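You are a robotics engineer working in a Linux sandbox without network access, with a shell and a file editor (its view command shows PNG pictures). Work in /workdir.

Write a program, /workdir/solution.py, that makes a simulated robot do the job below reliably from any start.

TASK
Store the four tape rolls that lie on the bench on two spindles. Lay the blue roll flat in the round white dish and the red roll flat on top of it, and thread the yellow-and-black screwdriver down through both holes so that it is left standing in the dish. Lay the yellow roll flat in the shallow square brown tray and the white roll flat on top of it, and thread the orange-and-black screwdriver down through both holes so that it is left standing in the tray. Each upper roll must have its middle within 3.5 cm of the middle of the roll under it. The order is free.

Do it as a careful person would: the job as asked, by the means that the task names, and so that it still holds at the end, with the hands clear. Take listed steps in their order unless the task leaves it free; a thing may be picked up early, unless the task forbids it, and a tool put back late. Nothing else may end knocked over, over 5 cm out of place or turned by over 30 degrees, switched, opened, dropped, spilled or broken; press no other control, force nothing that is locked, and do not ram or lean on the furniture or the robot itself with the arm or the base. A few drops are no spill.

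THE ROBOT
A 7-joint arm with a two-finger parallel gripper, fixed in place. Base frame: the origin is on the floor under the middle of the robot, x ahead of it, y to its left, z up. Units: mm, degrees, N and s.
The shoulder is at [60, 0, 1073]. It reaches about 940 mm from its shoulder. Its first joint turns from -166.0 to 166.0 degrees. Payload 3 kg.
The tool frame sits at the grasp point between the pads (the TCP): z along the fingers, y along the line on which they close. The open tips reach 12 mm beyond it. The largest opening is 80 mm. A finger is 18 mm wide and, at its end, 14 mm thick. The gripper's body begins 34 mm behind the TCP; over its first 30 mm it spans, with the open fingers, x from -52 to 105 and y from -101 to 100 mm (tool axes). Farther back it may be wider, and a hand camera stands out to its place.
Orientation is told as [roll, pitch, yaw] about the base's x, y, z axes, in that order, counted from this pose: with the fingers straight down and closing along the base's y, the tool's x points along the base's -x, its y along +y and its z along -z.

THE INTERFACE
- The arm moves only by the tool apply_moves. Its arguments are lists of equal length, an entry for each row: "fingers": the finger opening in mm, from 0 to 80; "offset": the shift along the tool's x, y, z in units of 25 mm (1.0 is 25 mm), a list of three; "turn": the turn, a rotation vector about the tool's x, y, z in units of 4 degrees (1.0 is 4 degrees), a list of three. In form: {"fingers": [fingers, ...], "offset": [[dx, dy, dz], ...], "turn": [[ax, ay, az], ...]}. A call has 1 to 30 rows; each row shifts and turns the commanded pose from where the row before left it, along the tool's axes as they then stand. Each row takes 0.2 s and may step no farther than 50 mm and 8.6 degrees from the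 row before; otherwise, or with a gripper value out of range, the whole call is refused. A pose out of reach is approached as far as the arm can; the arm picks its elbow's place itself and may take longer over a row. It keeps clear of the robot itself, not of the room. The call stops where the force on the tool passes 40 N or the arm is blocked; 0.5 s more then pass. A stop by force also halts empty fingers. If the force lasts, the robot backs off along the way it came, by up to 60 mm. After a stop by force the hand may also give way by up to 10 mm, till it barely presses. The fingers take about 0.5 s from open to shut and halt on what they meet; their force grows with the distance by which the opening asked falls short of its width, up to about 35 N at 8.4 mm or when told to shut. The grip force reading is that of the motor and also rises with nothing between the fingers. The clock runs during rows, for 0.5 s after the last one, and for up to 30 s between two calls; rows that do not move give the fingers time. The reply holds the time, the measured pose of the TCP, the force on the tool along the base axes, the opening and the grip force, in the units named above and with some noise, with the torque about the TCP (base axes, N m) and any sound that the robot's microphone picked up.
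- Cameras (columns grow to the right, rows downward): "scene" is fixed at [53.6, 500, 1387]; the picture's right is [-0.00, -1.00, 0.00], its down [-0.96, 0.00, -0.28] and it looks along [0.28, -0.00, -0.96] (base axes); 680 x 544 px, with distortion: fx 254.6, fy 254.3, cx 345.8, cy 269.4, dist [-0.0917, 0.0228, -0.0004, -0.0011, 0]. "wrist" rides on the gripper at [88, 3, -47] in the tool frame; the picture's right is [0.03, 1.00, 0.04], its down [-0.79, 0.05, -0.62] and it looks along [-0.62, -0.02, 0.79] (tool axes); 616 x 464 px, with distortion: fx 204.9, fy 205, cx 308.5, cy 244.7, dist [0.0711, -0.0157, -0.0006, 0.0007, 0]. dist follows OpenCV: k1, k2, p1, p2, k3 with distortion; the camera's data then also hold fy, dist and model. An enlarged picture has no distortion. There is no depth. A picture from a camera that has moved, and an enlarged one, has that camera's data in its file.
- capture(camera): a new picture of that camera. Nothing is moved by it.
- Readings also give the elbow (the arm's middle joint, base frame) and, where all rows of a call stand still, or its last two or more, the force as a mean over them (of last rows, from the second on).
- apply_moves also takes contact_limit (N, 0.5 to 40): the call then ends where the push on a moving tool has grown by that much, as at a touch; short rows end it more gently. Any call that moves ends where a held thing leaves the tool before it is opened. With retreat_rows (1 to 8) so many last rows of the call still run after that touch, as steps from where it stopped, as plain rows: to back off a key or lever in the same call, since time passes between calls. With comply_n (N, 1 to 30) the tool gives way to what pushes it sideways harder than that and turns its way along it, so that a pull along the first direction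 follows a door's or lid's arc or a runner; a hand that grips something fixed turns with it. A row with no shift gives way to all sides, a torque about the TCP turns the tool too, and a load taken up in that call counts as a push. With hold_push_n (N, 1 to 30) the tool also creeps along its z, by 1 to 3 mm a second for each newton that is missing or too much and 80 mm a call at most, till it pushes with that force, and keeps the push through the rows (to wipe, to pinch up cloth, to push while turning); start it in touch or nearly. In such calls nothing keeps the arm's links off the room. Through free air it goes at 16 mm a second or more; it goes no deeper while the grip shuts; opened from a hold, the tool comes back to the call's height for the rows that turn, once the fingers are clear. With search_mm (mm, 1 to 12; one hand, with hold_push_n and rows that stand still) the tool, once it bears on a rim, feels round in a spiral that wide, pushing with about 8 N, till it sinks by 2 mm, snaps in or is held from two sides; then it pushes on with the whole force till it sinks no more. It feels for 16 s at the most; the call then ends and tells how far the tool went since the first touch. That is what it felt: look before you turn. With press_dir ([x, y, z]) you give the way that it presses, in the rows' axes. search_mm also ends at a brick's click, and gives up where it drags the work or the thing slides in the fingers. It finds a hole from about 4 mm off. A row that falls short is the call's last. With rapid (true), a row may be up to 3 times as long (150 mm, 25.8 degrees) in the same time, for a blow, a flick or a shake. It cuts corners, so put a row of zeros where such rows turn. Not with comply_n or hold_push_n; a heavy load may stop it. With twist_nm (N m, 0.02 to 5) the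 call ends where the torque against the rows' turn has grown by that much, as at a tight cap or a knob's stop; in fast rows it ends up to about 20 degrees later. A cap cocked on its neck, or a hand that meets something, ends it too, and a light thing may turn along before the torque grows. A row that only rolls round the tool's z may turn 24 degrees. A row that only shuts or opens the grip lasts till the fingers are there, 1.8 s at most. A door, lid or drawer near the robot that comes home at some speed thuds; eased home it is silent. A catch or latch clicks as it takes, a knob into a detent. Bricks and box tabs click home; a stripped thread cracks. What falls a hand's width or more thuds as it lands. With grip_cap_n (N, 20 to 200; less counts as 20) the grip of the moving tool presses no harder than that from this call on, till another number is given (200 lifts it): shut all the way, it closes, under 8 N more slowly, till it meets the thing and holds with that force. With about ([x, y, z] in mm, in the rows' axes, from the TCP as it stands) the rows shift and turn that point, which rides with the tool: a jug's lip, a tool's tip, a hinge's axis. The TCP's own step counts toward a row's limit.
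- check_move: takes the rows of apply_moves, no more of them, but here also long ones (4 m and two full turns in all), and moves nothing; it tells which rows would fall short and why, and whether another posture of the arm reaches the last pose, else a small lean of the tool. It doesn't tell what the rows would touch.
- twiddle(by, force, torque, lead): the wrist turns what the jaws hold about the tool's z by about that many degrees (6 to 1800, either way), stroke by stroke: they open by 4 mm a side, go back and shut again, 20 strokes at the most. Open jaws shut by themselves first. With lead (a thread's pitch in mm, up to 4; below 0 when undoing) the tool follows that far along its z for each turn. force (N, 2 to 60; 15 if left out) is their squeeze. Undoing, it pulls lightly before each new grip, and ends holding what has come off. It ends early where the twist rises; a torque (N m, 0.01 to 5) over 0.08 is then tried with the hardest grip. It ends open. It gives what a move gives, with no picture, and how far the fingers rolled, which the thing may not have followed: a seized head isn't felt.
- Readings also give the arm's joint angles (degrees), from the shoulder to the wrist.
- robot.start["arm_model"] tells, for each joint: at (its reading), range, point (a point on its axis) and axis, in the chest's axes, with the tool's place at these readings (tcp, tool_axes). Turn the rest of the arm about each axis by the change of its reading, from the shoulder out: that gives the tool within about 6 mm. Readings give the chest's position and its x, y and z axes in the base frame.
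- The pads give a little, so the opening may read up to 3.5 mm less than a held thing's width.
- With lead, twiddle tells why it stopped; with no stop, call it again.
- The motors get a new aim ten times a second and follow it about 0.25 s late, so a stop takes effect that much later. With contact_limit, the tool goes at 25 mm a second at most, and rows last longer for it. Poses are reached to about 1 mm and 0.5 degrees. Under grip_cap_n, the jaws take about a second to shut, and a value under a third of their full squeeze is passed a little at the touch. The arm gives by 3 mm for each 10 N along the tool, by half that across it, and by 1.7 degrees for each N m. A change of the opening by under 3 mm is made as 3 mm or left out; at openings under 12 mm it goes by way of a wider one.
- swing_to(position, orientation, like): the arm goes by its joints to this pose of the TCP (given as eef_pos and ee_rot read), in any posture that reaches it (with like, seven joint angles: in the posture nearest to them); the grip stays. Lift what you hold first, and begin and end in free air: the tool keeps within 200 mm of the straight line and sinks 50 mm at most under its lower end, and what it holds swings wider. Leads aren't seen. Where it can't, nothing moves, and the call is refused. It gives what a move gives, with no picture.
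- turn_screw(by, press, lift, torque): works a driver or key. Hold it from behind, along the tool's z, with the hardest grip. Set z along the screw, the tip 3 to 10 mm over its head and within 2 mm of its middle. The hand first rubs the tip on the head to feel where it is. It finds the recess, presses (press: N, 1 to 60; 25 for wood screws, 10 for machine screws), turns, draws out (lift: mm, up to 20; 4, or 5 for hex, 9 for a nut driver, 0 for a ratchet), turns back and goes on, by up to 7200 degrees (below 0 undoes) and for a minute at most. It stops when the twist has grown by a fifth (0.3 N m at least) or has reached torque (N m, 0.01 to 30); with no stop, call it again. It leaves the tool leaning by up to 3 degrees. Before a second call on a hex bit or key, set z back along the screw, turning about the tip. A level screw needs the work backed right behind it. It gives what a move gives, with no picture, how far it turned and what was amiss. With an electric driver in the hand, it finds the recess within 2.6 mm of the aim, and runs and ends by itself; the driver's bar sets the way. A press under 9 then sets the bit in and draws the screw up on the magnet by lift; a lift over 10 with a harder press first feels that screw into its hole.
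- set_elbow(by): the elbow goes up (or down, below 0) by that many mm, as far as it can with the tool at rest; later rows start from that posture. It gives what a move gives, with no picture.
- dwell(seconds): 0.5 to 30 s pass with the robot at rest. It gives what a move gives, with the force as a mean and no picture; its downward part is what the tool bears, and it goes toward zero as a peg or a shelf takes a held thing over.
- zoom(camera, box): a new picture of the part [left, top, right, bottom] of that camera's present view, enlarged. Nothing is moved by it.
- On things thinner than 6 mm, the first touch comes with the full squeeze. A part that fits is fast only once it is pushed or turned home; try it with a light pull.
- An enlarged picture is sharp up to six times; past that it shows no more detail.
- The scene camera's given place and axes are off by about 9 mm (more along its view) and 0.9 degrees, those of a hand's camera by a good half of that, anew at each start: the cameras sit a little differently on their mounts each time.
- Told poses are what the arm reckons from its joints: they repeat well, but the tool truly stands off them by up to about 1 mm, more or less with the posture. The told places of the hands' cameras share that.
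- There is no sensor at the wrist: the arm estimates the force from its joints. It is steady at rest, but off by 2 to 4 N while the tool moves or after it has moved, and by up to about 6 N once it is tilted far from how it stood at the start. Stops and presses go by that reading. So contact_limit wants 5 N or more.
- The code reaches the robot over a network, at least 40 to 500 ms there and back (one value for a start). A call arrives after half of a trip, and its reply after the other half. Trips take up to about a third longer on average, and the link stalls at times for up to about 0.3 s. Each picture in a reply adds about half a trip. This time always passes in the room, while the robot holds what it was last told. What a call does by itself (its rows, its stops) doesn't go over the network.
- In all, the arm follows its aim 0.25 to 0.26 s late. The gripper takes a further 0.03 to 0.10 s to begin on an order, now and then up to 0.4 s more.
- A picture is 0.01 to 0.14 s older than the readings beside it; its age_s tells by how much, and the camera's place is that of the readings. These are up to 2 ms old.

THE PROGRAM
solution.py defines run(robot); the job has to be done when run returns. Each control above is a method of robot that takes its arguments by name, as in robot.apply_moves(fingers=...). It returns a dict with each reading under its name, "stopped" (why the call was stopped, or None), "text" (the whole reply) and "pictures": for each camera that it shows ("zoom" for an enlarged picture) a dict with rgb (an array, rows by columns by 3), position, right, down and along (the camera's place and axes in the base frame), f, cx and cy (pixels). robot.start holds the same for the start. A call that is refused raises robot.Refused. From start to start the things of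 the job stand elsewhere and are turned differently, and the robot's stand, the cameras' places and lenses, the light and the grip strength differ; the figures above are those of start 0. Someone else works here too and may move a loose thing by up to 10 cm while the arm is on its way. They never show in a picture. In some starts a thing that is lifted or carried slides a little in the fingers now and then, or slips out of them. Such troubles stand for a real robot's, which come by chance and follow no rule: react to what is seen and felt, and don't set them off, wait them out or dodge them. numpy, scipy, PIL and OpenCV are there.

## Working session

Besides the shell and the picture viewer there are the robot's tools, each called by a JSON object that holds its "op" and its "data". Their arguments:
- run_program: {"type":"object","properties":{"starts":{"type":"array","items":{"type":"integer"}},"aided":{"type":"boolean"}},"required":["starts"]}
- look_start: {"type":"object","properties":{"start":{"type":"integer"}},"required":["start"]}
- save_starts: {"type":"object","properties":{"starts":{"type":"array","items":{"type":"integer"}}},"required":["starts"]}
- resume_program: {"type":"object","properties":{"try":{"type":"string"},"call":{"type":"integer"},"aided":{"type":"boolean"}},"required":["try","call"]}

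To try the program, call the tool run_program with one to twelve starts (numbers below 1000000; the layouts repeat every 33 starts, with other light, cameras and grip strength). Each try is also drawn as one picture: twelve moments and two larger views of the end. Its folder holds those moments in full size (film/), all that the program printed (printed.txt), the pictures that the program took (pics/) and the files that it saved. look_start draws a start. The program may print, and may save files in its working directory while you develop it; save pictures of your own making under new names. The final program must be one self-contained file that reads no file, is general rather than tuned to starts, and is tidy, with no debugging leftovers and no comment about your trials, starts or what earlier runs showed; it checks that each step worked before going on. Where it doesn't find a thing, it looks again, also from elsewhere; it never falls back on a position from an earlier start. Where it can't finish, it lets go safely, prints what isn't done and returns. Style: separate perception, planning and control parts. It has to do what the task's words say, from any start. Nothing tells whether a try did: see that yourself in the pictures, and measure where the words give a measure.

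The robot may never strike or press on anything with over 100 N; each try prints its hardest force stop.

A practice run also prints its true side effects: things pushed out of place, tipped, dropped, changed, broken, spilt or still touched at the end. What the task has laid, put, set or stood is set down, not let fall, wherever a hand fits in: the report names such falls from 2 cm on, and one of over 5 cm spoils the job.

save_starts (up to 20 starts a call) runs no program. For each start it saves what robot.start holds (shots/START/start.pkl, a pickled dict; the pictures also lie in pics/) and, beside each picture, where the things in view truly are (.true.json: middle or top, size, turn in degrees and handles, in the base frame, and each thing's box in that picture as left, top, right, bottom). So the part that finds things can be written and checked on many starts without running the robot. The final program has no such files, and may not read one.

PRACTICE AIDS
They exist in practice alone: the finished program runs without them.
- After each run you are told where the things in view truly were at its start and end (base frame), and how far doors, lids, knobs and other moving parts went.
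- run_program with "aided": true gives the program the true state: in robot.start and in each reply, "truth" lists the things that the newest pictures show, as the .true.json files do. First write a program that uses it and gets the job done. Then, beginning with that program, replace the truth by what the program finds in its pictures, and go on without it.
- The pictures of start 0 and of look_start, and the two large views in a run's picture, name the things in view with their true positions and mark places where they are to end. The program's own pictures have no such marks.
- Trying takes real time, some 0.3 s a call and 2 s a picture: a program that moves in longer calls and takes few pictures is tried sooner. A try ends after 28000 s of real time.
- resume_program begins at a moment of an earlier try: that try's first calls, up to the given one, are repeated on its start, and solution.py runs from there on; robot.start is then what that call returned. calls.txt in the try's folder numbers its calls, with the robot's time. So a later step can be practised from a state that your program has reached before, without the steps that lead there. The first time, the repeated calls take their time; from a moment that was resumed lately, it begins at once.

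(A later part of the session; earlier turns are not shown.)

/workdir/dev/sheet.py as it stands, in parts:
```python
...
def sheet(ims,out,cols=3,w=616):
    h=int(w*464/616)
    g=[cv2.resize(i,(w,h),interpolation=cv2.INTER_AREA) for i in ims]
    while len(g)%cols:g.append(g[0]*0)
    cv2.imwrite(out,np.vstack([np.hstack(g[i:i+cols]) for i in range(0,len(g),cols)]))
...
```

{"op": "run_program", "data": {"starts": [1,2,3,5,8,17,19,30], "aided": true}}

```text
start 1: the program ran to its end; ended at 182 s after 95 calls; force stops 0; side effects: none; picture: runs/009_start1/film.png
truly, at the start (base frame, mm): parcel tape roll middle [669.0, 240.0, 835.0], turned -143.0 degrees; trinket dish middle [630.0, 433.0, 823.0], turned 130.0 degrees; parcel tape roll middle [803.0, 127.0, 835.0], turned -20.0 degrees; flat screwdriver middle [263.0, 667.0, 827.0], turned -120.0 degrees; trinket dish top [630.0, 433.0, 819.0], turned 130.0 degrees; parcel tape roll middle [338.0, 600.0, 835.0], turned -162.0 degrees; brown tray top [485.0, 495.0, 815.0], turned -136.0 degrees; parcel tape roll middle [829.0, 368.0, 835.0], turned 136.0 degrees; cross screwdriver middle [189.0, 834.0, 827.0], turned 107.0 degrees; tray middle [485.0, 495.0, 826.0], turned -136.0 degrees; postal scale tare button middle [381.0, 808.0, 841.0], slid to -0.0 (shut 0.0, open 3.0)
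truly, at the end (base frame, mm): parcel tape roll middle [634.0, 434.0, 859.0], turned -152.0 degrees; trinket dish middle [630.0, 433.0, 823.0], turned 130.0 degrees; parcel tape roll middle [634.0, 433.0, 907.0], turned -19.0 degrees; flat screwdriver middle [653.0, 436.0, 927.0], turned -174.0 degrees; parcel tape roll middle [484.0, 495.0, 839.0], turned -179.0 degrees; parcel tape roll middle [484.0, 495.0, 887.0], turned 137.0 degrees; cross screwdriver middle [170.0, 825.0, 824.0], turned 104.0 degrees; tray middle [485.0, 495.0, 826.0], turned -136.0 degrees; postal scale tare button middle [381.0, 808.0, 841.0], slid to -0.0 (shut 0.0, open 3.0); bike lamp box middle [525.0, 722.0, 834.0], turned -13.0 degrees
truly, parts that move: postal scale tare button slides from 0 (shut) to 3 (open) mm: -0 at the start, -0 to -0 on the way, -0 at the end; order carton front flap turns from 0 (shut) to 170 (open) degrees: 143.5 at the start, 143.5 to 143.5 on the way, 143.5 at the end; order carton left flap turns from 0 (shut) to 170 (open) degrees: 144.7 at the start, 144.7 to 144.7 on the way, 144.7 at the end; barcode scanner power switch turns from -10 (shut) to 10 (open) degrees: -10 at the start, -10 to -10 on the way, -10 at the end; order carton right flap turns from 0 (shut) to 170 (open) degrees: 150.5 at the start, 150.5 to 150.5 on the way, 150.5 at the end; postal scale power switch turns from -10 (shut) to 10 (open) degrees: -10 at the start, -10 to -10 on the way, -10 at the end

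start 2: the program ran to its end; ended at 252 s after 136 calls; force stops 0; side effects: order carton front was changed; picture: runs/009_start2/film.png
truly, at the start (base frame, mm): parcel tape roll middle [608.0, 259.0, 844.0], turned 35.0 degrees; trinket dish middle [640.0, 454.0, 832.0], turned 82.0 degrees; parcel tape roll middle [791.0, 117.0, 844.0], turned -127.0 degrees; flat screwdriver middle [261.0, 716.0, 835.0], turned -137.0 degrees; trinket dish top [640.0, 454.0, 828.0], turned 82.0 degrees; parcel tape roll middle [347.0, 619.0, 844.0], turned 112.0 degrees; brown tray top [491.0, 539.0, 823.0], turned -124.0 degrees; parcel tape roll middle [773.0, 365.0, 844.0], turned 123.0 degrees; cross screwdriver middle [186.0, 891.0, 835.0], turned 146.0 degrees
truly, at the end (base frame, mm): parcel tape roll middle [640.0, 451.0, 868.0], turned -100.0 degrees; trinket dish middle [640.0, 454.0, 832.0], turned 82.0 degrees; parcel tape roll middle [641.0, 452.0, 916.0], turned -129.0 degrees; parcel tape roll middle [491.0, 539.0, 848.0], turned 49.0 degrees; parcel tape roll middle [490.0, 541.0, 896.0], turned 124.0 degrees; cross screwdriver middle [513.0, 522.0, 922.0], turned 154.0 degrees; tray middle [491.0, 539.0, 835.0], turned -124.0 degrees; order carton left flap middle [750.0, 659.0, 974.0], turned to 128.3 degrees (shut 0.0, open 170.0); bike lamp box middle [521.0, 731.0, 842.0], turned -41.0 degrees; earphones box middle [630.0, 647.0, 837.0], turned -36.0 degrees; postal scale tare button middle [393.0, 833.0, 849.0], slid to -0.0 (shut 0.0, open 3.0); barcode scanner power switch middle [614.0, 818.0, 843.0], turned to -10.0 degrees (shut -10.0, open 10.0)
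truly, parts that move: order carton front flap turns from 0 (shut) to 170 (open) degrees: 147.6 at the start, 124.7 to 147.6 on the way, 124.7 at the end; order carton left flap turns from 0 (shut) to 170 (open) degrees: 128.3 at the start, 128.3 to 128.3 on the way, 128.3 at the end; postal scale tare button slides from 0 (shut) to 3 (open) mm: -0 at the start, -0 to -0 on the way, -0 at the end; order carton right flap turns from 0 (shut) to 170 (open) degrees: 118.2 at the start, 118.2 to 118.2 on the way, 118.2 at the end; order carton back flap turns from 0 (shut) to 170 (open) degrees: 125.4 at the start, 125.4 to 125.4 on the way, 125.4 at the end; barcode scanner power switch turns from -10 (shut) to 10 (open) degrees: -10 at the start, -10 to -10 on the way, -10 at the end; postal scale power switch turns from -10 (shut) to 10 (open) degrees: -10 at the start, -10 to -10 on the way, -10 at the end; label printer print button slides from 0 (shut) to 3 (open) mm: -0 at the start, -0 to -0 on the way, -0 at the end

start 3: the program ran to its end; ended at 111 s after 94 calls; force stops 0; side effects: none; picture: runs/009_start3/film.png
truly, at the start (base frame, mm): parcel tape roll middle [504.0, 228.0, 837.0], turned 149.0 degrees; trinket dish middle [588.0, 409.0, 825.0], turned -60.0 degrees; parcel tape roll middle [701.0, 78.0, 837.0], turned 93.0 degrees; flat screwdriver middle [204.0, 633.0, 828.0], turned -151.0 degrees; trinket dish top [588.0, 409.0, 821.0], turned -60.0 degrees; parcel tape roll middle [249.0, 499.0, 837.0], turned 123.0 degrees; brown tray top [424.0, 468.0, 816.0], turned -125.0 degrees; parcel tape roll middle [795.0, 311.0, 837.0], turned -38.0 degrees; cross screwdriver middle [126.0, 742.0, 828.0], turned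 114.0 degrees; tray middle [424.0, 468.0, 828.0], turned -125.0 degrees; bike lamp box middle [419.0, 664.0, 835.0], turned -92.0 degrees; earphones box middle [595.0, 591.0, 830.0], turned -39.0 degrees; postal scale tare button middle [270.0, 787.0, 842.0], slid to -0.0 (shut 0.0, open 3.0); order carton left flap middle [733.0, 601.0, 949.0], turned to 159.3 degrees (shut 0.0, open 170.0)
truly, at the end (base frame, mm): 
truly, parts that move: postal scale tare button slides from 0 (shut) to 3 (open) mm: -0 at the start, -0 to -0 on the way, -0 at the end; order carton left flap turns from 0 (shut) to 170 (open) degrees: 159.3 at the start, 159.3 to 159.3 on the way, 159.3 at the end; order carton front flap turns from 0 (shut) to 170 (open) degrees: 133.7 at the start, 133.7 to 133.7 on the way, 133.7 at the end; barcode scanner power switch turns from -10 (shut) to 10 (open) degrees: -10 at the start, -10 to -10 on the way, -10 at the end

start 5: the program ran to its end; ended at 76 s after 48 calls; force stops 0; side effects: none; picture: runs/009_start5/film.png
truly, at the start (base frame, mm): parcel tape roll middle [593.0, -352.0, 841.0], turned 157.0 degrees; trinket dish middle [750.0, -215.0, 829.0], turned -7.0 degrees; parcel tape roll middle [567.0, -528.0, 841.0], turned -172.0 degrees; flat screwdriver middle [722.0, 237.0, 832.0], turned 169.0 degrees; trinket dish top [750.0, -215.0, 825.0], turned -7.0 degrees; parcel tape roll middle [650.0, 123.0, 841.0], turned 67.0 degrees; brown tray top [727.0, -58.0, 820.0], turned 170.0 degrees; parcel tape roll middle [780.0, -380.0, 841.0], turned -163.0 degrees; cross screwdriver middle [727.0, 359.0, 832.0], turned -44.0 degrees
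truly, at the end (base frame, mm): parcel tape roll middle [749.0, -214.0, 865.0], turned 155.0 degrees; trinket dish middle [750.0, -215.0, 829.0], turned -7.0 degrees; parcel tape roll middle [567.0, -528.0, 841.0], turned -172.0 degrees; flat screwdriver middle [722.0, 237.0, 832.0], turned 169.0 degrees; parcel tape roll middle [727.0, -57.0, 845.0], turned 95.0 degrees; parcel tape roll middle [780.0, -380.0, 841.0], turned -163.0 degrees; order carton front flap middle [923.0, -305.0, 950.0], turned to 170.0 degrees (shut 0.0, open 170.0); door chime box middle [832.0, -536.0, 837.0], turned -154.0 degrees; order carton right flap middle [951.0, -508.0, 964.0], turned to 142.2 degrees (shut 0.0, open 170.0); order carton middle [1032.0, -367.0, 877.0], turned -120.0 degrees; tray middle [727.0, -58.0, 832.0], turned 170.0 degrees; earphones box middle [902.0, -72.0, 834.0], turned -98.0 degrees; sleeved disc case middle [834.0, -716.0, 822.0], turned -98.0 degrees; order carton back flap middle [1133.0, -426.0, 969.0], turned to 140.1 degrees (shut 0.0, open 170.0); bike lamp box middle [892.0, 49.0, 839.0], turned -81.0 degrees
truly, parts that move: postal scale tare button slides from 0 (shut) to 3 (open) mm: -0 at the start, -0 to -0 on the way, -0 at the end; order carton front flap turns from 0 (shut) to 170 (open) degrees: 163.3 at the start, 163.3 to 170 on the way, 170 at the end; order carton right flap turns from 0 (shut) to 170 (open) degrees: 142.1 at the start, 142.1 to 142.2 on the way, 142.2 at the end; order carton left flap turns from 0 (shut) to 170 (open) degrees: 116.2 at the start, 116.2 to 116.2 on the way, 116.2 at the end; barcode scanner power switch turns from -10 (shut) to 10 (open) degrees: -10 at the start, -10 to -10 on the way, -10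 at the end; postal scale power switch turns from -10 (shut) to 10 (open) degrees: -10 at the start, -10 to -10 on the way, -10 at the end; order carton back flap turns from 0 (shut) to 170 (open) degrees: 140.1 at the start, 140.1 to 140.1 on the way, 140.1 at the end

start 8: the program ran to its end; ended at 167 s after 91 calls; force stops 0; side effects: order carton was pushed out of place; order carton left was changed; order carton front was changed; screwdriver is still touched; picture: runs/009_start8/film.png
truly, at the start (base frame, mm): parcel tape roll middle [593.0, 248.0, 847.0], turned -67.0 degrees; trinket dish middle [660.0, 409.0, 835.0], turned 52.0 degrees; parcel tape roll middle [801.0, 113.0, 847.0], turned -84.0 degrees; flat screwdriver middle [241.0, 684.0, 839.0], turned -145.0 degrees; trinket dish top [660.0, 409.0, 831.0], turned 52.0 degrees; parcel tape roll middle [281.0, 574.0, 847.0], turned 132.0 degrees; brown tray top [455.0, 481.0, 827.0], turned 47.0 degrees; parcel tape roll middle [813.0, 387.0, 847.0], turned -113.0 degrees; cross screwdriver middle [110.0, 798.0, 839.0], turned 46.0 degrees
truly, at the end (base frame, mm): parcel tape roll middle [661.0, 409.0, 871.0], turned -88.0 degrees; trinket dish middle [660.0, 409.0, 835.0], turned 52.0 degrees; parcel tape roll middle [661.0, 409.0, 919.0], turned -89.0 degrees; flat screwdriver middle [680.0, 415.0, 938.0], turned -165.0 degrees; parcel tape roll middle [454.0, 481.0, 851.0], turned 113.0 degrees; parcel tape roll middle [454.0, 481.0, 899.0], turned -109.0 degrees; cross screwdriver middle [110.0, 797.0, 934.0], turned 46.0 degrees; ink pad middle [-5.0, 929.0, 829.0], turned -18.0 degrees; paid stamp middle [-138.0, 923.0, 857.0], turned -42.0 degrees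; postal scale power switch middle [288.0, 912.0, 854.0], turned to -10.0 degrees (shut -10.0, open 10.0); unlabelled parcel middle [91.0, 1086.0, 853.0], turned -61.0 degrees; fragile stamp middle [-201.0, 980.0, 857.0], turned -42.0 degrees; ink pad middle [-119.0, 1054.0, 829.0], turned -42.0 degrees; postal scale tare button middle [436.0, 840.0, 853.0], slid to -0.0 (shut 0.0, open 3.0); bike lamp box middle [478.0, 713.0, 846.0], turned -73.0 degrees; postal scale middle [420.0, 987.0, 846.0], turned -26.0 degrees
truly, parts that move: order carton left flap turns from 0 (shut) to 170 (open) degrees: 154.8 at the start, 154.8 to 167.4 on the way, 167.4 at the end; order carton front flap turns from 0 (shut) to 170 (open) degrees: 122.2 at the start, 117.9 to 153.4 on the way, 134.1 at the end; order carton right flap turns from 0 (shut) to 170 (open) degrees: 122.4 at the start, 122.4 to 122.4 on the way, 122.4 at the end; order carton back flap turns from 0 (shut) to 170 (open) degrees: 120.3 at the start, 120.3 to 122.7 on the way, 122.7 at the end; postal scale power switch turns from -10 (shut) to 10 (open) degrees: -10 at the start, -10 to -10 on the way, -10 at the end; postal scale tare button slides from 0 (shut) to 3 (open) mm: -0 at the start, -0 to -0 on the way, -0 at the end; barcode scanner power switch turns from -10 (shut) to 10 (open) degrees: -10 at the start, -10 to -10 on the way, -10 at the end

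start 17: the program ran to its end; ended at 140 s after 94 calls; force stops 0; side effects: none; picture: runs/009_start17/film.png
truly, at the start (base frame, mm): parcel tape roll middle [609.0, 315.0, 852.0], turned 37.0 degrees; trinket dish middle [579.0, 501.0, 840.0], turned -124.0 degrees; parcel tape roll middle [781.0, 233.0, 852.0], turned 1.0 degrees; flat screwdriver middle [188.0, 757.0, 843.0], turned -137.0 degrees; trinket dish top [579.0, 501.0, 836.0], turned -124.0 degrees; parcel tape roll middle [206.0, 662.0, 852.0], turned -43.0 degrees; brown tray top [385.0, 556.0, 831.0], turned 50.0 degrees; parcel tape roll middle [738.0, 450.0, 852.0], turned -130.0 degrees; cross screwdriver middle [89.0, 864.0, 843.0], turned -173.0 degrees; tray middle [385.0, 556.0, 843.0], turned 50.0 degrees; earphones box middle [480.0, 675.0, 845.0], turned -54.0 degrees
truly, at the end (base frame, mm): 
truly, parts that move: order carton left flap turns from 0 (shut) to 170 (open) degrees: 112.9 at the start, 112.9 to 112.9 on the way, 112.9 at the end

start 19: the program ran to its end; ended at 218 s after 124 calls; force stops 0; side effects: order carton was pushed out of place; picture: runs/009_start19/film.png
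truly, at the start (base frame, mm): parcel tape roll middle [664.0, 207.0, 841.0], turned 8.0 degrees; trinket dish middle [596.0, 384.0, 829.0], turned 6.0 degrees; parcel tape roll middle [720.0, 52.0, 841.0], turned -23.0 degrees; flat screwdriver middle [299.0, 694.0, 832.0], turned -136.0 degrees; trinket dish top [596.0, 384.0, 825.0], turned 6.0 degrees; parcel tape roll middle [375.0, 601.0, 841.0], turned 121.0 degrees; brown tray top [475.0, 490.0, 820.0], turned -134.0 degrees; parcel tape roll middle [819.0, 313.0, 841.0], turned 149.0 degrees; cross screwdriver middle [235.0, 858.0, 832.0], turned 133.0 degrees
truly, at the end (base frame, mm): parcel tape roll middle [596.0, 383.0, 865.0], turned 4.0 degrees; trinket dish middle [596.0, 384.0, 829.0], turned 6.0 degrees; parcel tape roll middle [597.0, 383.0, 913.0], turned -22.0 degrees; flat screwdriver middle [616.0, 385.0, 932.0], turned -174.0 degrees; parcel tape roll middle [474.0, 491.0, 845.0], turned 93.0 degrees; brown tray top [475.0, 490.0, 820.0], turned -134.0 degrees; parcel tape roll middle [475.0, 490.0, 893.0], turned 156.0 degrees; cross screwdriver middle [495.0, 466.0, 925.0], turned 131.0 degrees; tray middle [475.0, 490.0, 832.0], turned -134.0 degrees; earphones box middle [638.0, 561.0, 834.0], turned -67.0 degrees; bike lamp box middle [563.0, 710.0, 839.0], turned -49.0 degrees; postal scale tare button middle [440.0, 778.0, 846.0], slid to -0.0 (shut 0.0, open 3.0); barcode scanner power switch middle [645.0, 765.0, 840.0], turned to -10.0 degrees (shut -10.0, open 10.0)
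truly, parts that move: postal scale tare button slides from 0 (shut) to 3 (open) mm: -0 at the start, -0 to -0 on the way, -0 at the end; order carton front flap turns from 0 (shut) to 170 (open) degrees: 126.4 at the start, 124.2 to 126.4 on the way, 124.2 at the end; order carton right flap turns from 0 (shut) to 170 (open) degrees: 162.5 at the start, 162.5 to 170 on the way, 170 at the end; barcode scanner power switch turns from -10 (shut) to 10 (open) degrees: -10 at the start, -10 to -10 on the way, -10 at the end; postal scale power switch turns from -10 (shut) to 10 (open) degrees: -10 at the start, -10 to -10 on the way, -10 at the end

start 30: the program ran to its end; ended at 150 s after 94 calls; force stops 0; side effects: none; picture: runs/009_start30/film.png
truly, at the start (base frame, mm): parcel tape roll middle [605.0, 266.0, 850.0], turned -39.0 degrees; trinket dish middle [670.0, 399.0, 838.0], turned 44.0 degrees; parcel tape roll middle [760.0, 151.0, 850.0], turned 100.0 degrees; flat screwdriver middle [372.0, 679.0, 842.0], turned -46.0 degrees; trinket dish top [670.0, 399.0, 834.0], turned 44.0 degrees; parcel tape roll middle [307.0, 563.0, 850.0], turned 122.0 degrees; brown tray top [456.0, 488.0, 830.0], turned -143.0 degrees; parcel tape roll middle [793.0, 347.0, 850.0], turned -150.0 degrees; cross screwdriver middle [204.0, 745.0, 842.0], turned -127.0 degrees
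truly, at the end (base frame, mm): 
truly, parts that move: postal scale tare button slides from 0 (shut) to 3 (open) mm: -0 at the start, -0 to -0 on the way, -0 at the end; order carton front flap turns from 0 (shut) to 170 (open) degrees: 134.8 at the start, 134.8 to 134.8 on the way, 134.8 at the end; order carton left flap turns from 0 (shut) to 170 (open) degrees: 150.7 at the start, 150.7 to 150.7 on the way, 150.7 at the end; order carton right flap turns from 0 (shut) to 170 (open) degrees: 114.3 at the start, 114.3 to 114.3 on the way, 114.3 at the end
```

```bash
cd /workdir; for d in $(ls -d runs/009*); do echo $d; grep -vE 'touch|held' $d/dev.txt | cut -c1-170 | head -n 12; done
```

```text
runs/009_start1
82 tilt 80
91 SETBACK no clear way to travel [208. 771. 923. 107.  -0.  -0.] 4, -0.16, 0.07] | width: 32.3 | grasp_force: 35.4 | joint angles: [71.7, 56.2, 14.0, 54.5, -12.7, 70.3, 
95 END False {'dish': ([630.0, 433.0, 823.0], 0), 'sy': ([653.0, 436.0, 927.0], 80), 'tray': ([485.0, 495.0, 826.0], 0), 'so': ([170.0, 825.0, 824.0], 79), 'blue': ([634.
runs/009_start17
27 moved blue roll [579. 501. 852.] [609. 315. 828.]
32 SETBACK grip 0.0 [652. 314. 862.  90.   0.  -0.] e: [-0.2, 0.01, -0.07] | width: 0.0 | grasp_force: 30.1 | joint angles: [47.5, 38.3, -22.3, 98.2, 19.0, 47.5, -73.2] |
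34 {'dish': ([579.0, 501.0, 840.0], 0), 'sy': ([188.0, 757.0, 843.0], 0), 'tray': ([385.0, 556.0, 831.0], None), 'so': ([89.0, 864.0, 843.0], 0), 'blue': ([609.0, 315.0, 
39 SETBACK grip 0.0 [652. 316. 862.  90.  -0.   0.] ue: [0.02, 0.13, 0.11] | width: 0.0 | grasp_force: 30.3 | joint angles: [47.5, 38.2, -22.1, 98.4, 18.3, 47.0, -73.1] |
41 {'dish': ([579.0, 501.0, 840.0], 0), 'sy': ([188.0, 757.0, 843.0], 0), 'tray': ([385.0, 556.0, 831.0], None), 'so': ([89.0, 864.0, 843.0], 0), 'blue': ([609.0, 315.0, 
46 SETBACK grip 0.0 [652. 314. 863.  90.   0.  -0.] que: [0.2, 0.1, -0.01] | width: 0.0 | grasp_force: 29.4 | joint angles: [47.3, 38.2, -22.0, 98.4, 18.7, 47.0, -73.6] |
48 {'dish': ([579.0, 501.0, 840.0], 0), 'sy': ([188.0, 757.0, 843.0], 0), 'tray': ([385.0, 556.0, 831.0], None), 'so': ([89.0, 864.0, 843.0], 0), 'blue': ([609.0, 315.0, 
53 SETBACK grip 0.0 [652. 315. 863.  90.  -0.  -0.] e: [0.02, -0.12, 0.08] | width: 0.0 | grasp_force: 29.6 | joint angles: [48.9, 38.3, -23.6, 98.8, 19.8, 46.5, -74.1] |
55 {'dish': ([579.0, 501.0, 840.0], 0), 'sy': ([188.0, 757.0, 843.0], 0), 'tray': ([385.0, 556.0, 831.0], None), 'so': ([89.0, 864.0, 843.0], 0), 'blue': ([609.0, 315.0, 
60 SETBACK grip 0.0 [652. 315. 862.  90.   0.  -0.] e: [0.28, 0.14, -0.03] | width: 0.0 | grasp_force: 30.1 | joint angles: [48.2, 38.5, -22.9, 98.4, 19.5, 47.2, -73.5] |
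62 {'dish': ([579.0, 501.0, 840.0], 0), 'sy': ([188.0, 757.0, 843.0], 0), 'tray': ([385.0, 556.0, 831.0], None), 'so': ([89.0, 864.0, 843.0], 0), 'blue': ([609.0, 315.0, 
67 SETBACK grip 0.0 [653. 315. 862.  90.  -0.   0.] e: [-0.08, 0.12, 0.02] | width: 0.0 | grasp_force: 30.8 | joint angles: [48.3, 38.5, -23.0, 98.3, 19.1, 47.0, -73.2] |
runs/009_start19
82 tilt 85
84 moved yellow screwdriver [ 616.  385. 1173.] [ 637.  387. 1037.]
84 SETBACK no clear way to travel [ 588.  381. 1094.  186.   -0.   83.] taken
86 {'dish': ([596.0, 384.0, 829.0], 0), 'sy': ([616.0, 385.0, 932.0], 79), 'tray': ([475.0, 490.0, 832.0], 0), 'so': ([235.0, 858.0, 832.0], 0), 'blue': ([596.0, 383.0, 8
86 SETBACK no clear way to travel [ 571.  370. 1153.  186.   -0.   83.] taken
88 {'dish': ([596.0, 384.0, 829.0], 0), 'sy': ([616.0, 385.0, 932.0], 79), 'tray': ([475.0, 490.0, 832.0], 0), 'so': ([235.0, 858.0, 832.0], 0), 'blue': ([596.0, 383.0, 8
88 SETBACK no clear way to travel [ 556.  358. 1214.  186.   -0.   83.] taken
90 {'dish': ([596.0, 384.0, 829.0], 0), 'sy': ([616.0, 385.0, 932.0], 79), 'tray': ([475.0, 490.0, 820.0], None), 'so': ([235.0, 858.0, 832.0], 0), 'blue': ([596.0, 383.0
90 SETBACK no clear way to travel [ 539.  346. 1274.  186.   -0.   83.] taken
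92 {'dish': ([596.0, 384.0, 829.0], 0), 'sy': ([616.0, 385.0, 932.0], 79), 'tray': ([475.0, 490.0, 820.0], None), 'so': ([235.0, 858.0, 832.0], 0), 'blue': ([596.0, 383.0
94 fetch 20 [290. 797. 838. 133. -12.   0.]
97 w 31.6
runs/009_start2
83 tilt 79
87 fetch 20 [251. 841. 847. 146. -24.   0.]
90 w 31.3
90 [328. 687. 853. 146. -24.   0.]
92 False 14
96 moved orange screwdriver [271. 834. 835.] [349. 681. 835.]
112 tilt 41
114 moved orange screwdriver [ 526.  512. 1025.] [578. 473. 995.]
130 tilt 69
132 moved orange screwdriver [ 527.  512. 1025.] [ 545.  506. 1017.]
136 END True {'dish': ([640.0, 454.0, 832.0], 0), 'sy': ([661.0, 455.0, 935.0], 79), 'tray': ([491.0, 539.0, 835.0], 0), 'so': ([513.0, 522.0, 922.0], 69), 'blue': ([640.
runs/009_start3
27 moved blue roll [588. 409. 837.] [503. 228. 882.]
32 SETBACK grip 0.0 [547. 226. 917.  87.   0.  -0.] : [-0.14, 0.15, 0.06] | width: 0.0 | grasp_force: 18.2 | joint angles: [76.2, 17.6, -51.4, 128.9, 21.0, 41.9, -77.1] |
34 {'dish': ([588.0, 409.0, 825.0], 0), 'sy': ([204.0, 633.0, 828.0], 0), 'tray': ([424.0, 468.0, 828.0], 0), 'so': ([126.0, 742.0, 828.0], 0), 'blue': ([503.0, 228.0, 90
39 SETBACK grip 0.0 [546. 227. 916.  87.  -0.   0.]  [0.11, -0.14, -0.06] | width: 0.0 | grasp_force: 18.3 | joint angles: [77.2, 17.8, -52.1, 129.1, 20.9, 41.4, -76.9] |
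41 {'dish': ([588.0, 409.0, 825.0], 0), 'sy': ([204.0, 633.0, 828.0], 0), 'tray': ([424.0, 468.0, 828.0], 0), 'so': ([126.0, 742.0, 828.0], 0), 'blue': ([503.0, 228.0, 90
46 SETBACK grip 0.0 [547. 226. 917.  88.   0.  -0.] [-0.11, -0.13, -0.01] | width: 0.0 | grasp_force: 18.4 | joint angles: [77.2, 18.0, -52.4, 128.9, 21.6, 41.9, -77.7] |
48 {'dish': ([588.0, 409.0, 825.0], 0), 'sy': ([204.0, 633.0, 828.0], 0), 'tray': ([424.0, 468.0, 828.0], 0), 'so': ([126.0, 742.0, 828.0], 0), 'blue': ([503.0, 228.0, 90
53 SETBACK grip 0.0 [547. 227. 916.  87.   0.  -0.] e: [0.04, -0.31, 0.0] | width: 0.0 | grasp_force: 18.8 | joint angles: [78.1, 18.6, -53.4, 128.7, 22.8, 42.4, -78.4] |
55 {'dish': ([588.0, 409.0, 825.0], 0), 'sy': ([204.0, 633.0, 828.0], 0), 'tray': ([424.0, 468.0, 828.0], 0), 'so': ([126.0, 742.0, 828.0], 0), 'blue': ([503.0, 228.0, 90
60 SETBACK grip 0.0 [546. 226. 917.  87.   0.  -0.]  [-0.05, 0.06, -0.03] | width: 0.0 | grasp_force: 18.6 | joint angles: [78.6, 18.6, -53.9, 128.7, 22.8, 42.5, -78.4] |
62 {'dish': ([588.0, 409.0, 825.0], 0), 'sy': ([204.0, 633.0, 828.0], 0), 'tray': ([424.0, 468.0, 828.0], 0), 'so': ([126.0, 742.0, 828.0], 0), 'blue': ([503.0, 228.0, 90
67 SETBACK grip 0.0 [547. 227. 917.  87.   0.   0.]  [-0.11, -0.09, 0.03] | width: 0.0 | grasp_force: 20.2 | joint angles: [79.7, 19.4, -54.9, 128.5, 23.7, 42.6, -78.6] |
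runs/009_start30
27 moved blue roll [670. 399. 850.] [605. 266. 826.]
32 SETBACK grip 0.0 [634. 234. 860.  41.   0.   0.] ue: [0.01, 0.15, -0.01] | width: 0.0 | grasp_force: 22.5 | joint angles: [42.0, 30.6, -20.8, 111.4, 16.5, 40.9, -29.5]
34 {'dish': ([670.0, 399.0, 838.0], 0), 'sy': ([372.0, 679.0, 842.0], 0), 'tray': ([456.0, 488.0, 841.0], 0), 'so': ([204.0, 745.0, 842.0], 0), 'blue': ([605.0, 266.0, 85
39 SETBACK grip 0.0 [634. 233. 861.  41.   0.   0.] que: [0.14, 0.01, 0.03] | width: 0.0 | grasp_force: 22.0 | joint angles: [42.5, 30.6, -21.3, 111.3, 16.5, 41.2, -29.9]
41 {'dish': ([670.0, 399.0, 838.0], 0), 'sy': ([372.0, 679.0, 842.0], 0), 'tray': ([456.0, 488.0, 841.0], 0), 'so': ([204.0, 745.0, 842.0], 0), 'blue': ([605.0, 266.0, 85
46 SETBACK grip 0.0 [634. 234. 859.  41.   0.   0.] ue: [0.06, 0.14, -0.03] | width: 0.0 | grasp_force: 19.5 | joint angles: [42.7, 30.7, -21.5, 111.4, 16.8, 41.0, -30.2]
48 {'dish': ([670.0, 399.0, 838.0], 0), 'sy': ([372.0, 679.0, 842.0], 0), 'tray': ([456.0, 488.0, 841.0], 0), 'so': ([204.0, 745.0, 842.0], 0), 'blue': ([605.0, 266.0, 85
53 SETBACK grip 0.0 [634. 233. 860.  41.  -0.   0.] ue: [0.09, 0.07, -0.06] | width: 0.0 | grasp_force: 19.6 | joint angles: [43.7, 30.9, -22.5, 111.4, 17.1, 41.1, -29.8]
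55 {'dish': ([670.0, 399.0, 838.0], 0), 'sy': ([372.0, 679.0, 842.0], 0), 'tray': ([456.0, 488.0, 841.0], 0), 'so': ([204.0, 745.0, 842.0], 0), 'blue': ([605.0, 266.0, 85
60 SETBACK grip 0.0 [633. 233. 861.  41.   0.  -0.] ue: [-0.05, 0.01, 0.06] | width: 0.0 | grasp_force: 19.9 | joint angles: [43.8, 30.7, -22.6, 111.7, 17.5, 40.8, -30.7]
62 {'dish': ([670.0, 399.0, 838.0], 0), 'sy': ([372.0, 679.0, 842.0], 0), 'tray': ([456.0, 488.0, 841.0], 0), 'so': ([204.0, 745.0, 842.0], 0), 'blue': ([605.0, 266.0, 85
67 SETBACK grip 0.0 [633. 234. 860.  41.   0.   0.] ue: [-0.03, 0.11, 0.05] | width: 0.0 | grasp_force: 21.0 | joint angles: [44.1, 30.9, -22.8, 111.5, 17.7, 41.1, -30.6]
runs/009_start5
16 moved blue roll [ 593. -352.  817.] [ 640. -389.  817.]
18 moved blue roll [ 640. -389.  817.] [ 669. -411.  817.]
47 SETBACK the arm fell short of a pose [ 744. -362.  909.   63.   -6.   -0.] 6, 0.17] | width: 37.4 | grasp_force: 0.0 | joint angles: [-13.6, 50.6, -21.4, 70.4, 19.8, 5
48 FATAL the arm fell short of a pose
runs/009_start8
82 tilt 79
91 SETBACK no clear way to get a view [ 65. 750. 936.  46.   0.   0.] orque: [0.25, -0.12, 0.06] | width: 32.7 | grasp_force: 21.6 | joint angles: [95.6, 45.4, -9.0, 71.0
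91 FATAL no clear way to travel
```

```bash
cd /workdir
cat > dev/carton.py <<'E'
import pickle,sys,numpy as np
for r in sys.argv[1:]:
    L=pickle.load(open(r+'/log.pkl','rb')); prev={}; print(r); pos=None
    for i,(n,kw,rep) in enumerate(L):
        if 'eef_pos' in rep: pos=np.round(rep['eef_pos']+rep['ee_rot'])
        for x in rep.get('truth',[]):
            if x['name'] in('order carton','order carton front flap','order carton right flap'):
                p=prev.get(x['name'])
                if p is None or np.abs(np.subtract(p[1],x['centre'])).max()>2: print('  ',p and p[0],i,x['name'][6:],x['centre'],x.get('now',x.get('yaw')),(x.get('handles',x.get('size')),x.get('axis')) if p is None else pos)
                prev[x['name']]=(i,x['centre'])
E
python3 dev/carton.py runs/009_start{2,5,8,19}; grep -E 'held|touch' runs/009_start2/dev.txt | tail -n 7; cat > dev/pics.py <<'E'
import pickle,glob,sys,json,cv2,numpy as np
def load(run):
    """list of dict(i,tag,pic,reading,truth)"""
    L=pickle.load(open(run+'/log.pkl','rb'))
    files=[f for f in sorted(glob.glob(run+'/pics/*.png')) if '/000_' not in f]; out=[];k=0
    for i,(n,kw,rep) in enumerate(L):
        if 'eef_pos' in rep: last=rep
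        if n in('capture','zoom'):
            pic=dict(list(rep['pictures'].values())[0]); pic['file']=files[k]; k+=1
            out.append(dict(i=i,tag=kw.get('tag'),pic=pic,reading=last,truth=rep.get('truth'),call=n,camera=kw.get('camera')))
    return out
def rgb(e):
    e['pic']['rgb']=cv2.imread(e['pic']['file'])[...,::-1].copy(); return e['pic']
E
cd dev; python3 - <<'E'
from pics import *; from sheet import sheet
ims=[]
for s in (2,5,8,19):
    E=load(f'../runs/009_start{s}')
    sv=sorted([e for e in E if e['tag']=='survey'],key=lambda e:e['reading']['ee_rot'][2])
    ims+=[cv2.imread(e['pic']['file']) for e in [sv[0]]+[e for e in E if e['tag']=='hover white roll'][:1]]
    ims.append(cv2.imread(f'../shots/{s}/pics/000_scene.png'))
sheet(ims,'../view/s.png',3,560)
E
```

```text
runs/009_start2
   None 3 carton front flap [758.0, 466.0, 968.0] 147.6 ([[739.0, 450.0, 983.0]], [0.66, -0.75, 0.0])
   None 9 carton [848.0, 545.0, 880.0] -49.0 ([260.0, 170.0, 120.0], None)
   None 9 carton right flap [946.0, 432.0, 978.0] 118.2 ([[955.0, 422.0, 1003.0]], [0.75, 0.66, 0.0])
   10 26 carton front flap [775.0, 470.0, 977.0] 129.4 [679. 438. 963.   0.   0.  68.]
   10 26 carton [856.0, 546.0, 880.0] -47.0 [679. 438. 963.   0.   0.  68.]
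   10 26 carton right flap [958.0, 437.0, 978.0] 118.2 [679. 438. 963.   0.   0.  68.]
runs/009_start5
   None 3 carton front flap [920.0, -301.0, 954.0] 163.3 ([[897.0, -286.0, 963.0]], [-0.53, -0.85, 0.0])
   None 7 carton right flap [939.0, -504.0, 964.0] 142.1 ([[927.0, -524.0, 982.0]], [0.85, -0.53, 0.0])
   None 9 carton [1025.0, -367.0, 877.0] -122.0 ([260.0, 170.0, 120.0], None)
   46 47 carton front flap [915.0, -300.0, 946.0] 170.0 [ 744. -362.  909.   -6.   -0.   63.]
   46 47 carton right flap [941.0, -503.0, 969.0] 142.1 [ 744. -362.  909.   -6.   -0.   63.]
   46 47 carton [1027.0, -365.0, 882.0] -120.0 [ 744. -362.  909.   -6.   -0.   63.]
   47 48 carton front flap [923.0, -305.0, 950.0] 170.0 [ 730. -354.  947.   -0.    0.   62.]
   47 48 carton right flap [951.0, -508.0, 964.0] 142.2 [ 730. -354.  947.   -0.    0.   62.]
   47 48 carton [1032.0, -367.0, 877.0] -120.0 [ 730. -354.  947.   -0.    0.   62.]
runs/009_start8
   None 3 carton front flap [793.0, 451.0, 984.0] 122.2 ([[791.0, 436.0, 1009.0]], [0.99, -0.17, 0.0])
   None 7 carton [812.0, 556.0, 883.0] -10.0 ([260.0, 170.0, 120.0], None)
   None 7 carton right flap [962.0, 530.0, 980.0] 122.4 ([[977.0, 527.0, 1005.0]], [0.17, 0.99, 0.0])
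   20 21 carton front flap [809.0, 476.0, 986.0] 117.9 [ 659.  452.  928.    0.    1. -176.]
   20 21 carton [834.0, 577.0, 883.0] -14.0 [ 659.  452.  928.    0.    1. -176.]
   22 23 carton front flap [816.0, 478.0, 972.0] 147.3 [ 656.  451.  889.    0.    1. -176.]
   22 23 carton [850.0, 592.0, 883.0] -17.0 [ 656.  451.  889.    0.    1. -176.]
   23 24 carton front flap [819.0, 477.0, 968.0] 153.4 [ 658.  452.  881.    0.    0. -176.]
   23 24 carton [853.0, 594.0, 883.0] -16.0 [ 658.  452.  881.    0.    0. -176.]
   25 26 carton front flap [823.0, 485.0, 979.0] 133.2 [ 659.  451.  966.    0.    1. -176.]
   40 41 carton front flap [973.0, 468.0, 979.0] 134.1 [790. 350. 937.  -0.  12. 147.]
   40 41 carton [949.0, 579.0, 883.0] 12.0 [790. 350. 937.  -0.  12. 147.]
runs/009_start19
   None 3 carton front flap [841.0, 542.0, 976.0] 126.4 ([[824.0, 547.0, 999.0]], [-0.31, -0.95, 0.0])
   None 3 carton right flap [892.0, 347.0, 951.0] 162.5 ([[883.0, 321.0, 960.0]], [0.95, -0.31, 0.0])
   None 9 carton [945.0, 507.0, 877.0] -108.0 ([260.0, 170.0, 120.0], None)
   27 60 carton right flap [931.0, 396.0, 946.0] 170.0 [572. 417. 963.   0.   0.  36.]
   40 60 carton front flap [889.0, 593.0, 977.0] 124.2 [572. 417. 963.   0.   0.  36.]
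78 held yellow screwdriver [-69.8   0.3  -3.3] [-9.7 -0.   1.9] exp [-69.2   0.9  -2.9]
80 touch True 1.0
89 touch False [-1.   0.  -1.6  0.2  0.2  0. ]
107 held orange screwdriver [-65.3  -0.2   1.6] [-9.   0.2  2.6] exp [-64.8  -0.6   1.2]
109 touch True 1.2
125 held orange screwdriver [-66.3   0.2   2.5] [-9.1 -0.5  2.5] exp [-65.5  -0.2   1.7]
127 touch True 1.1
```

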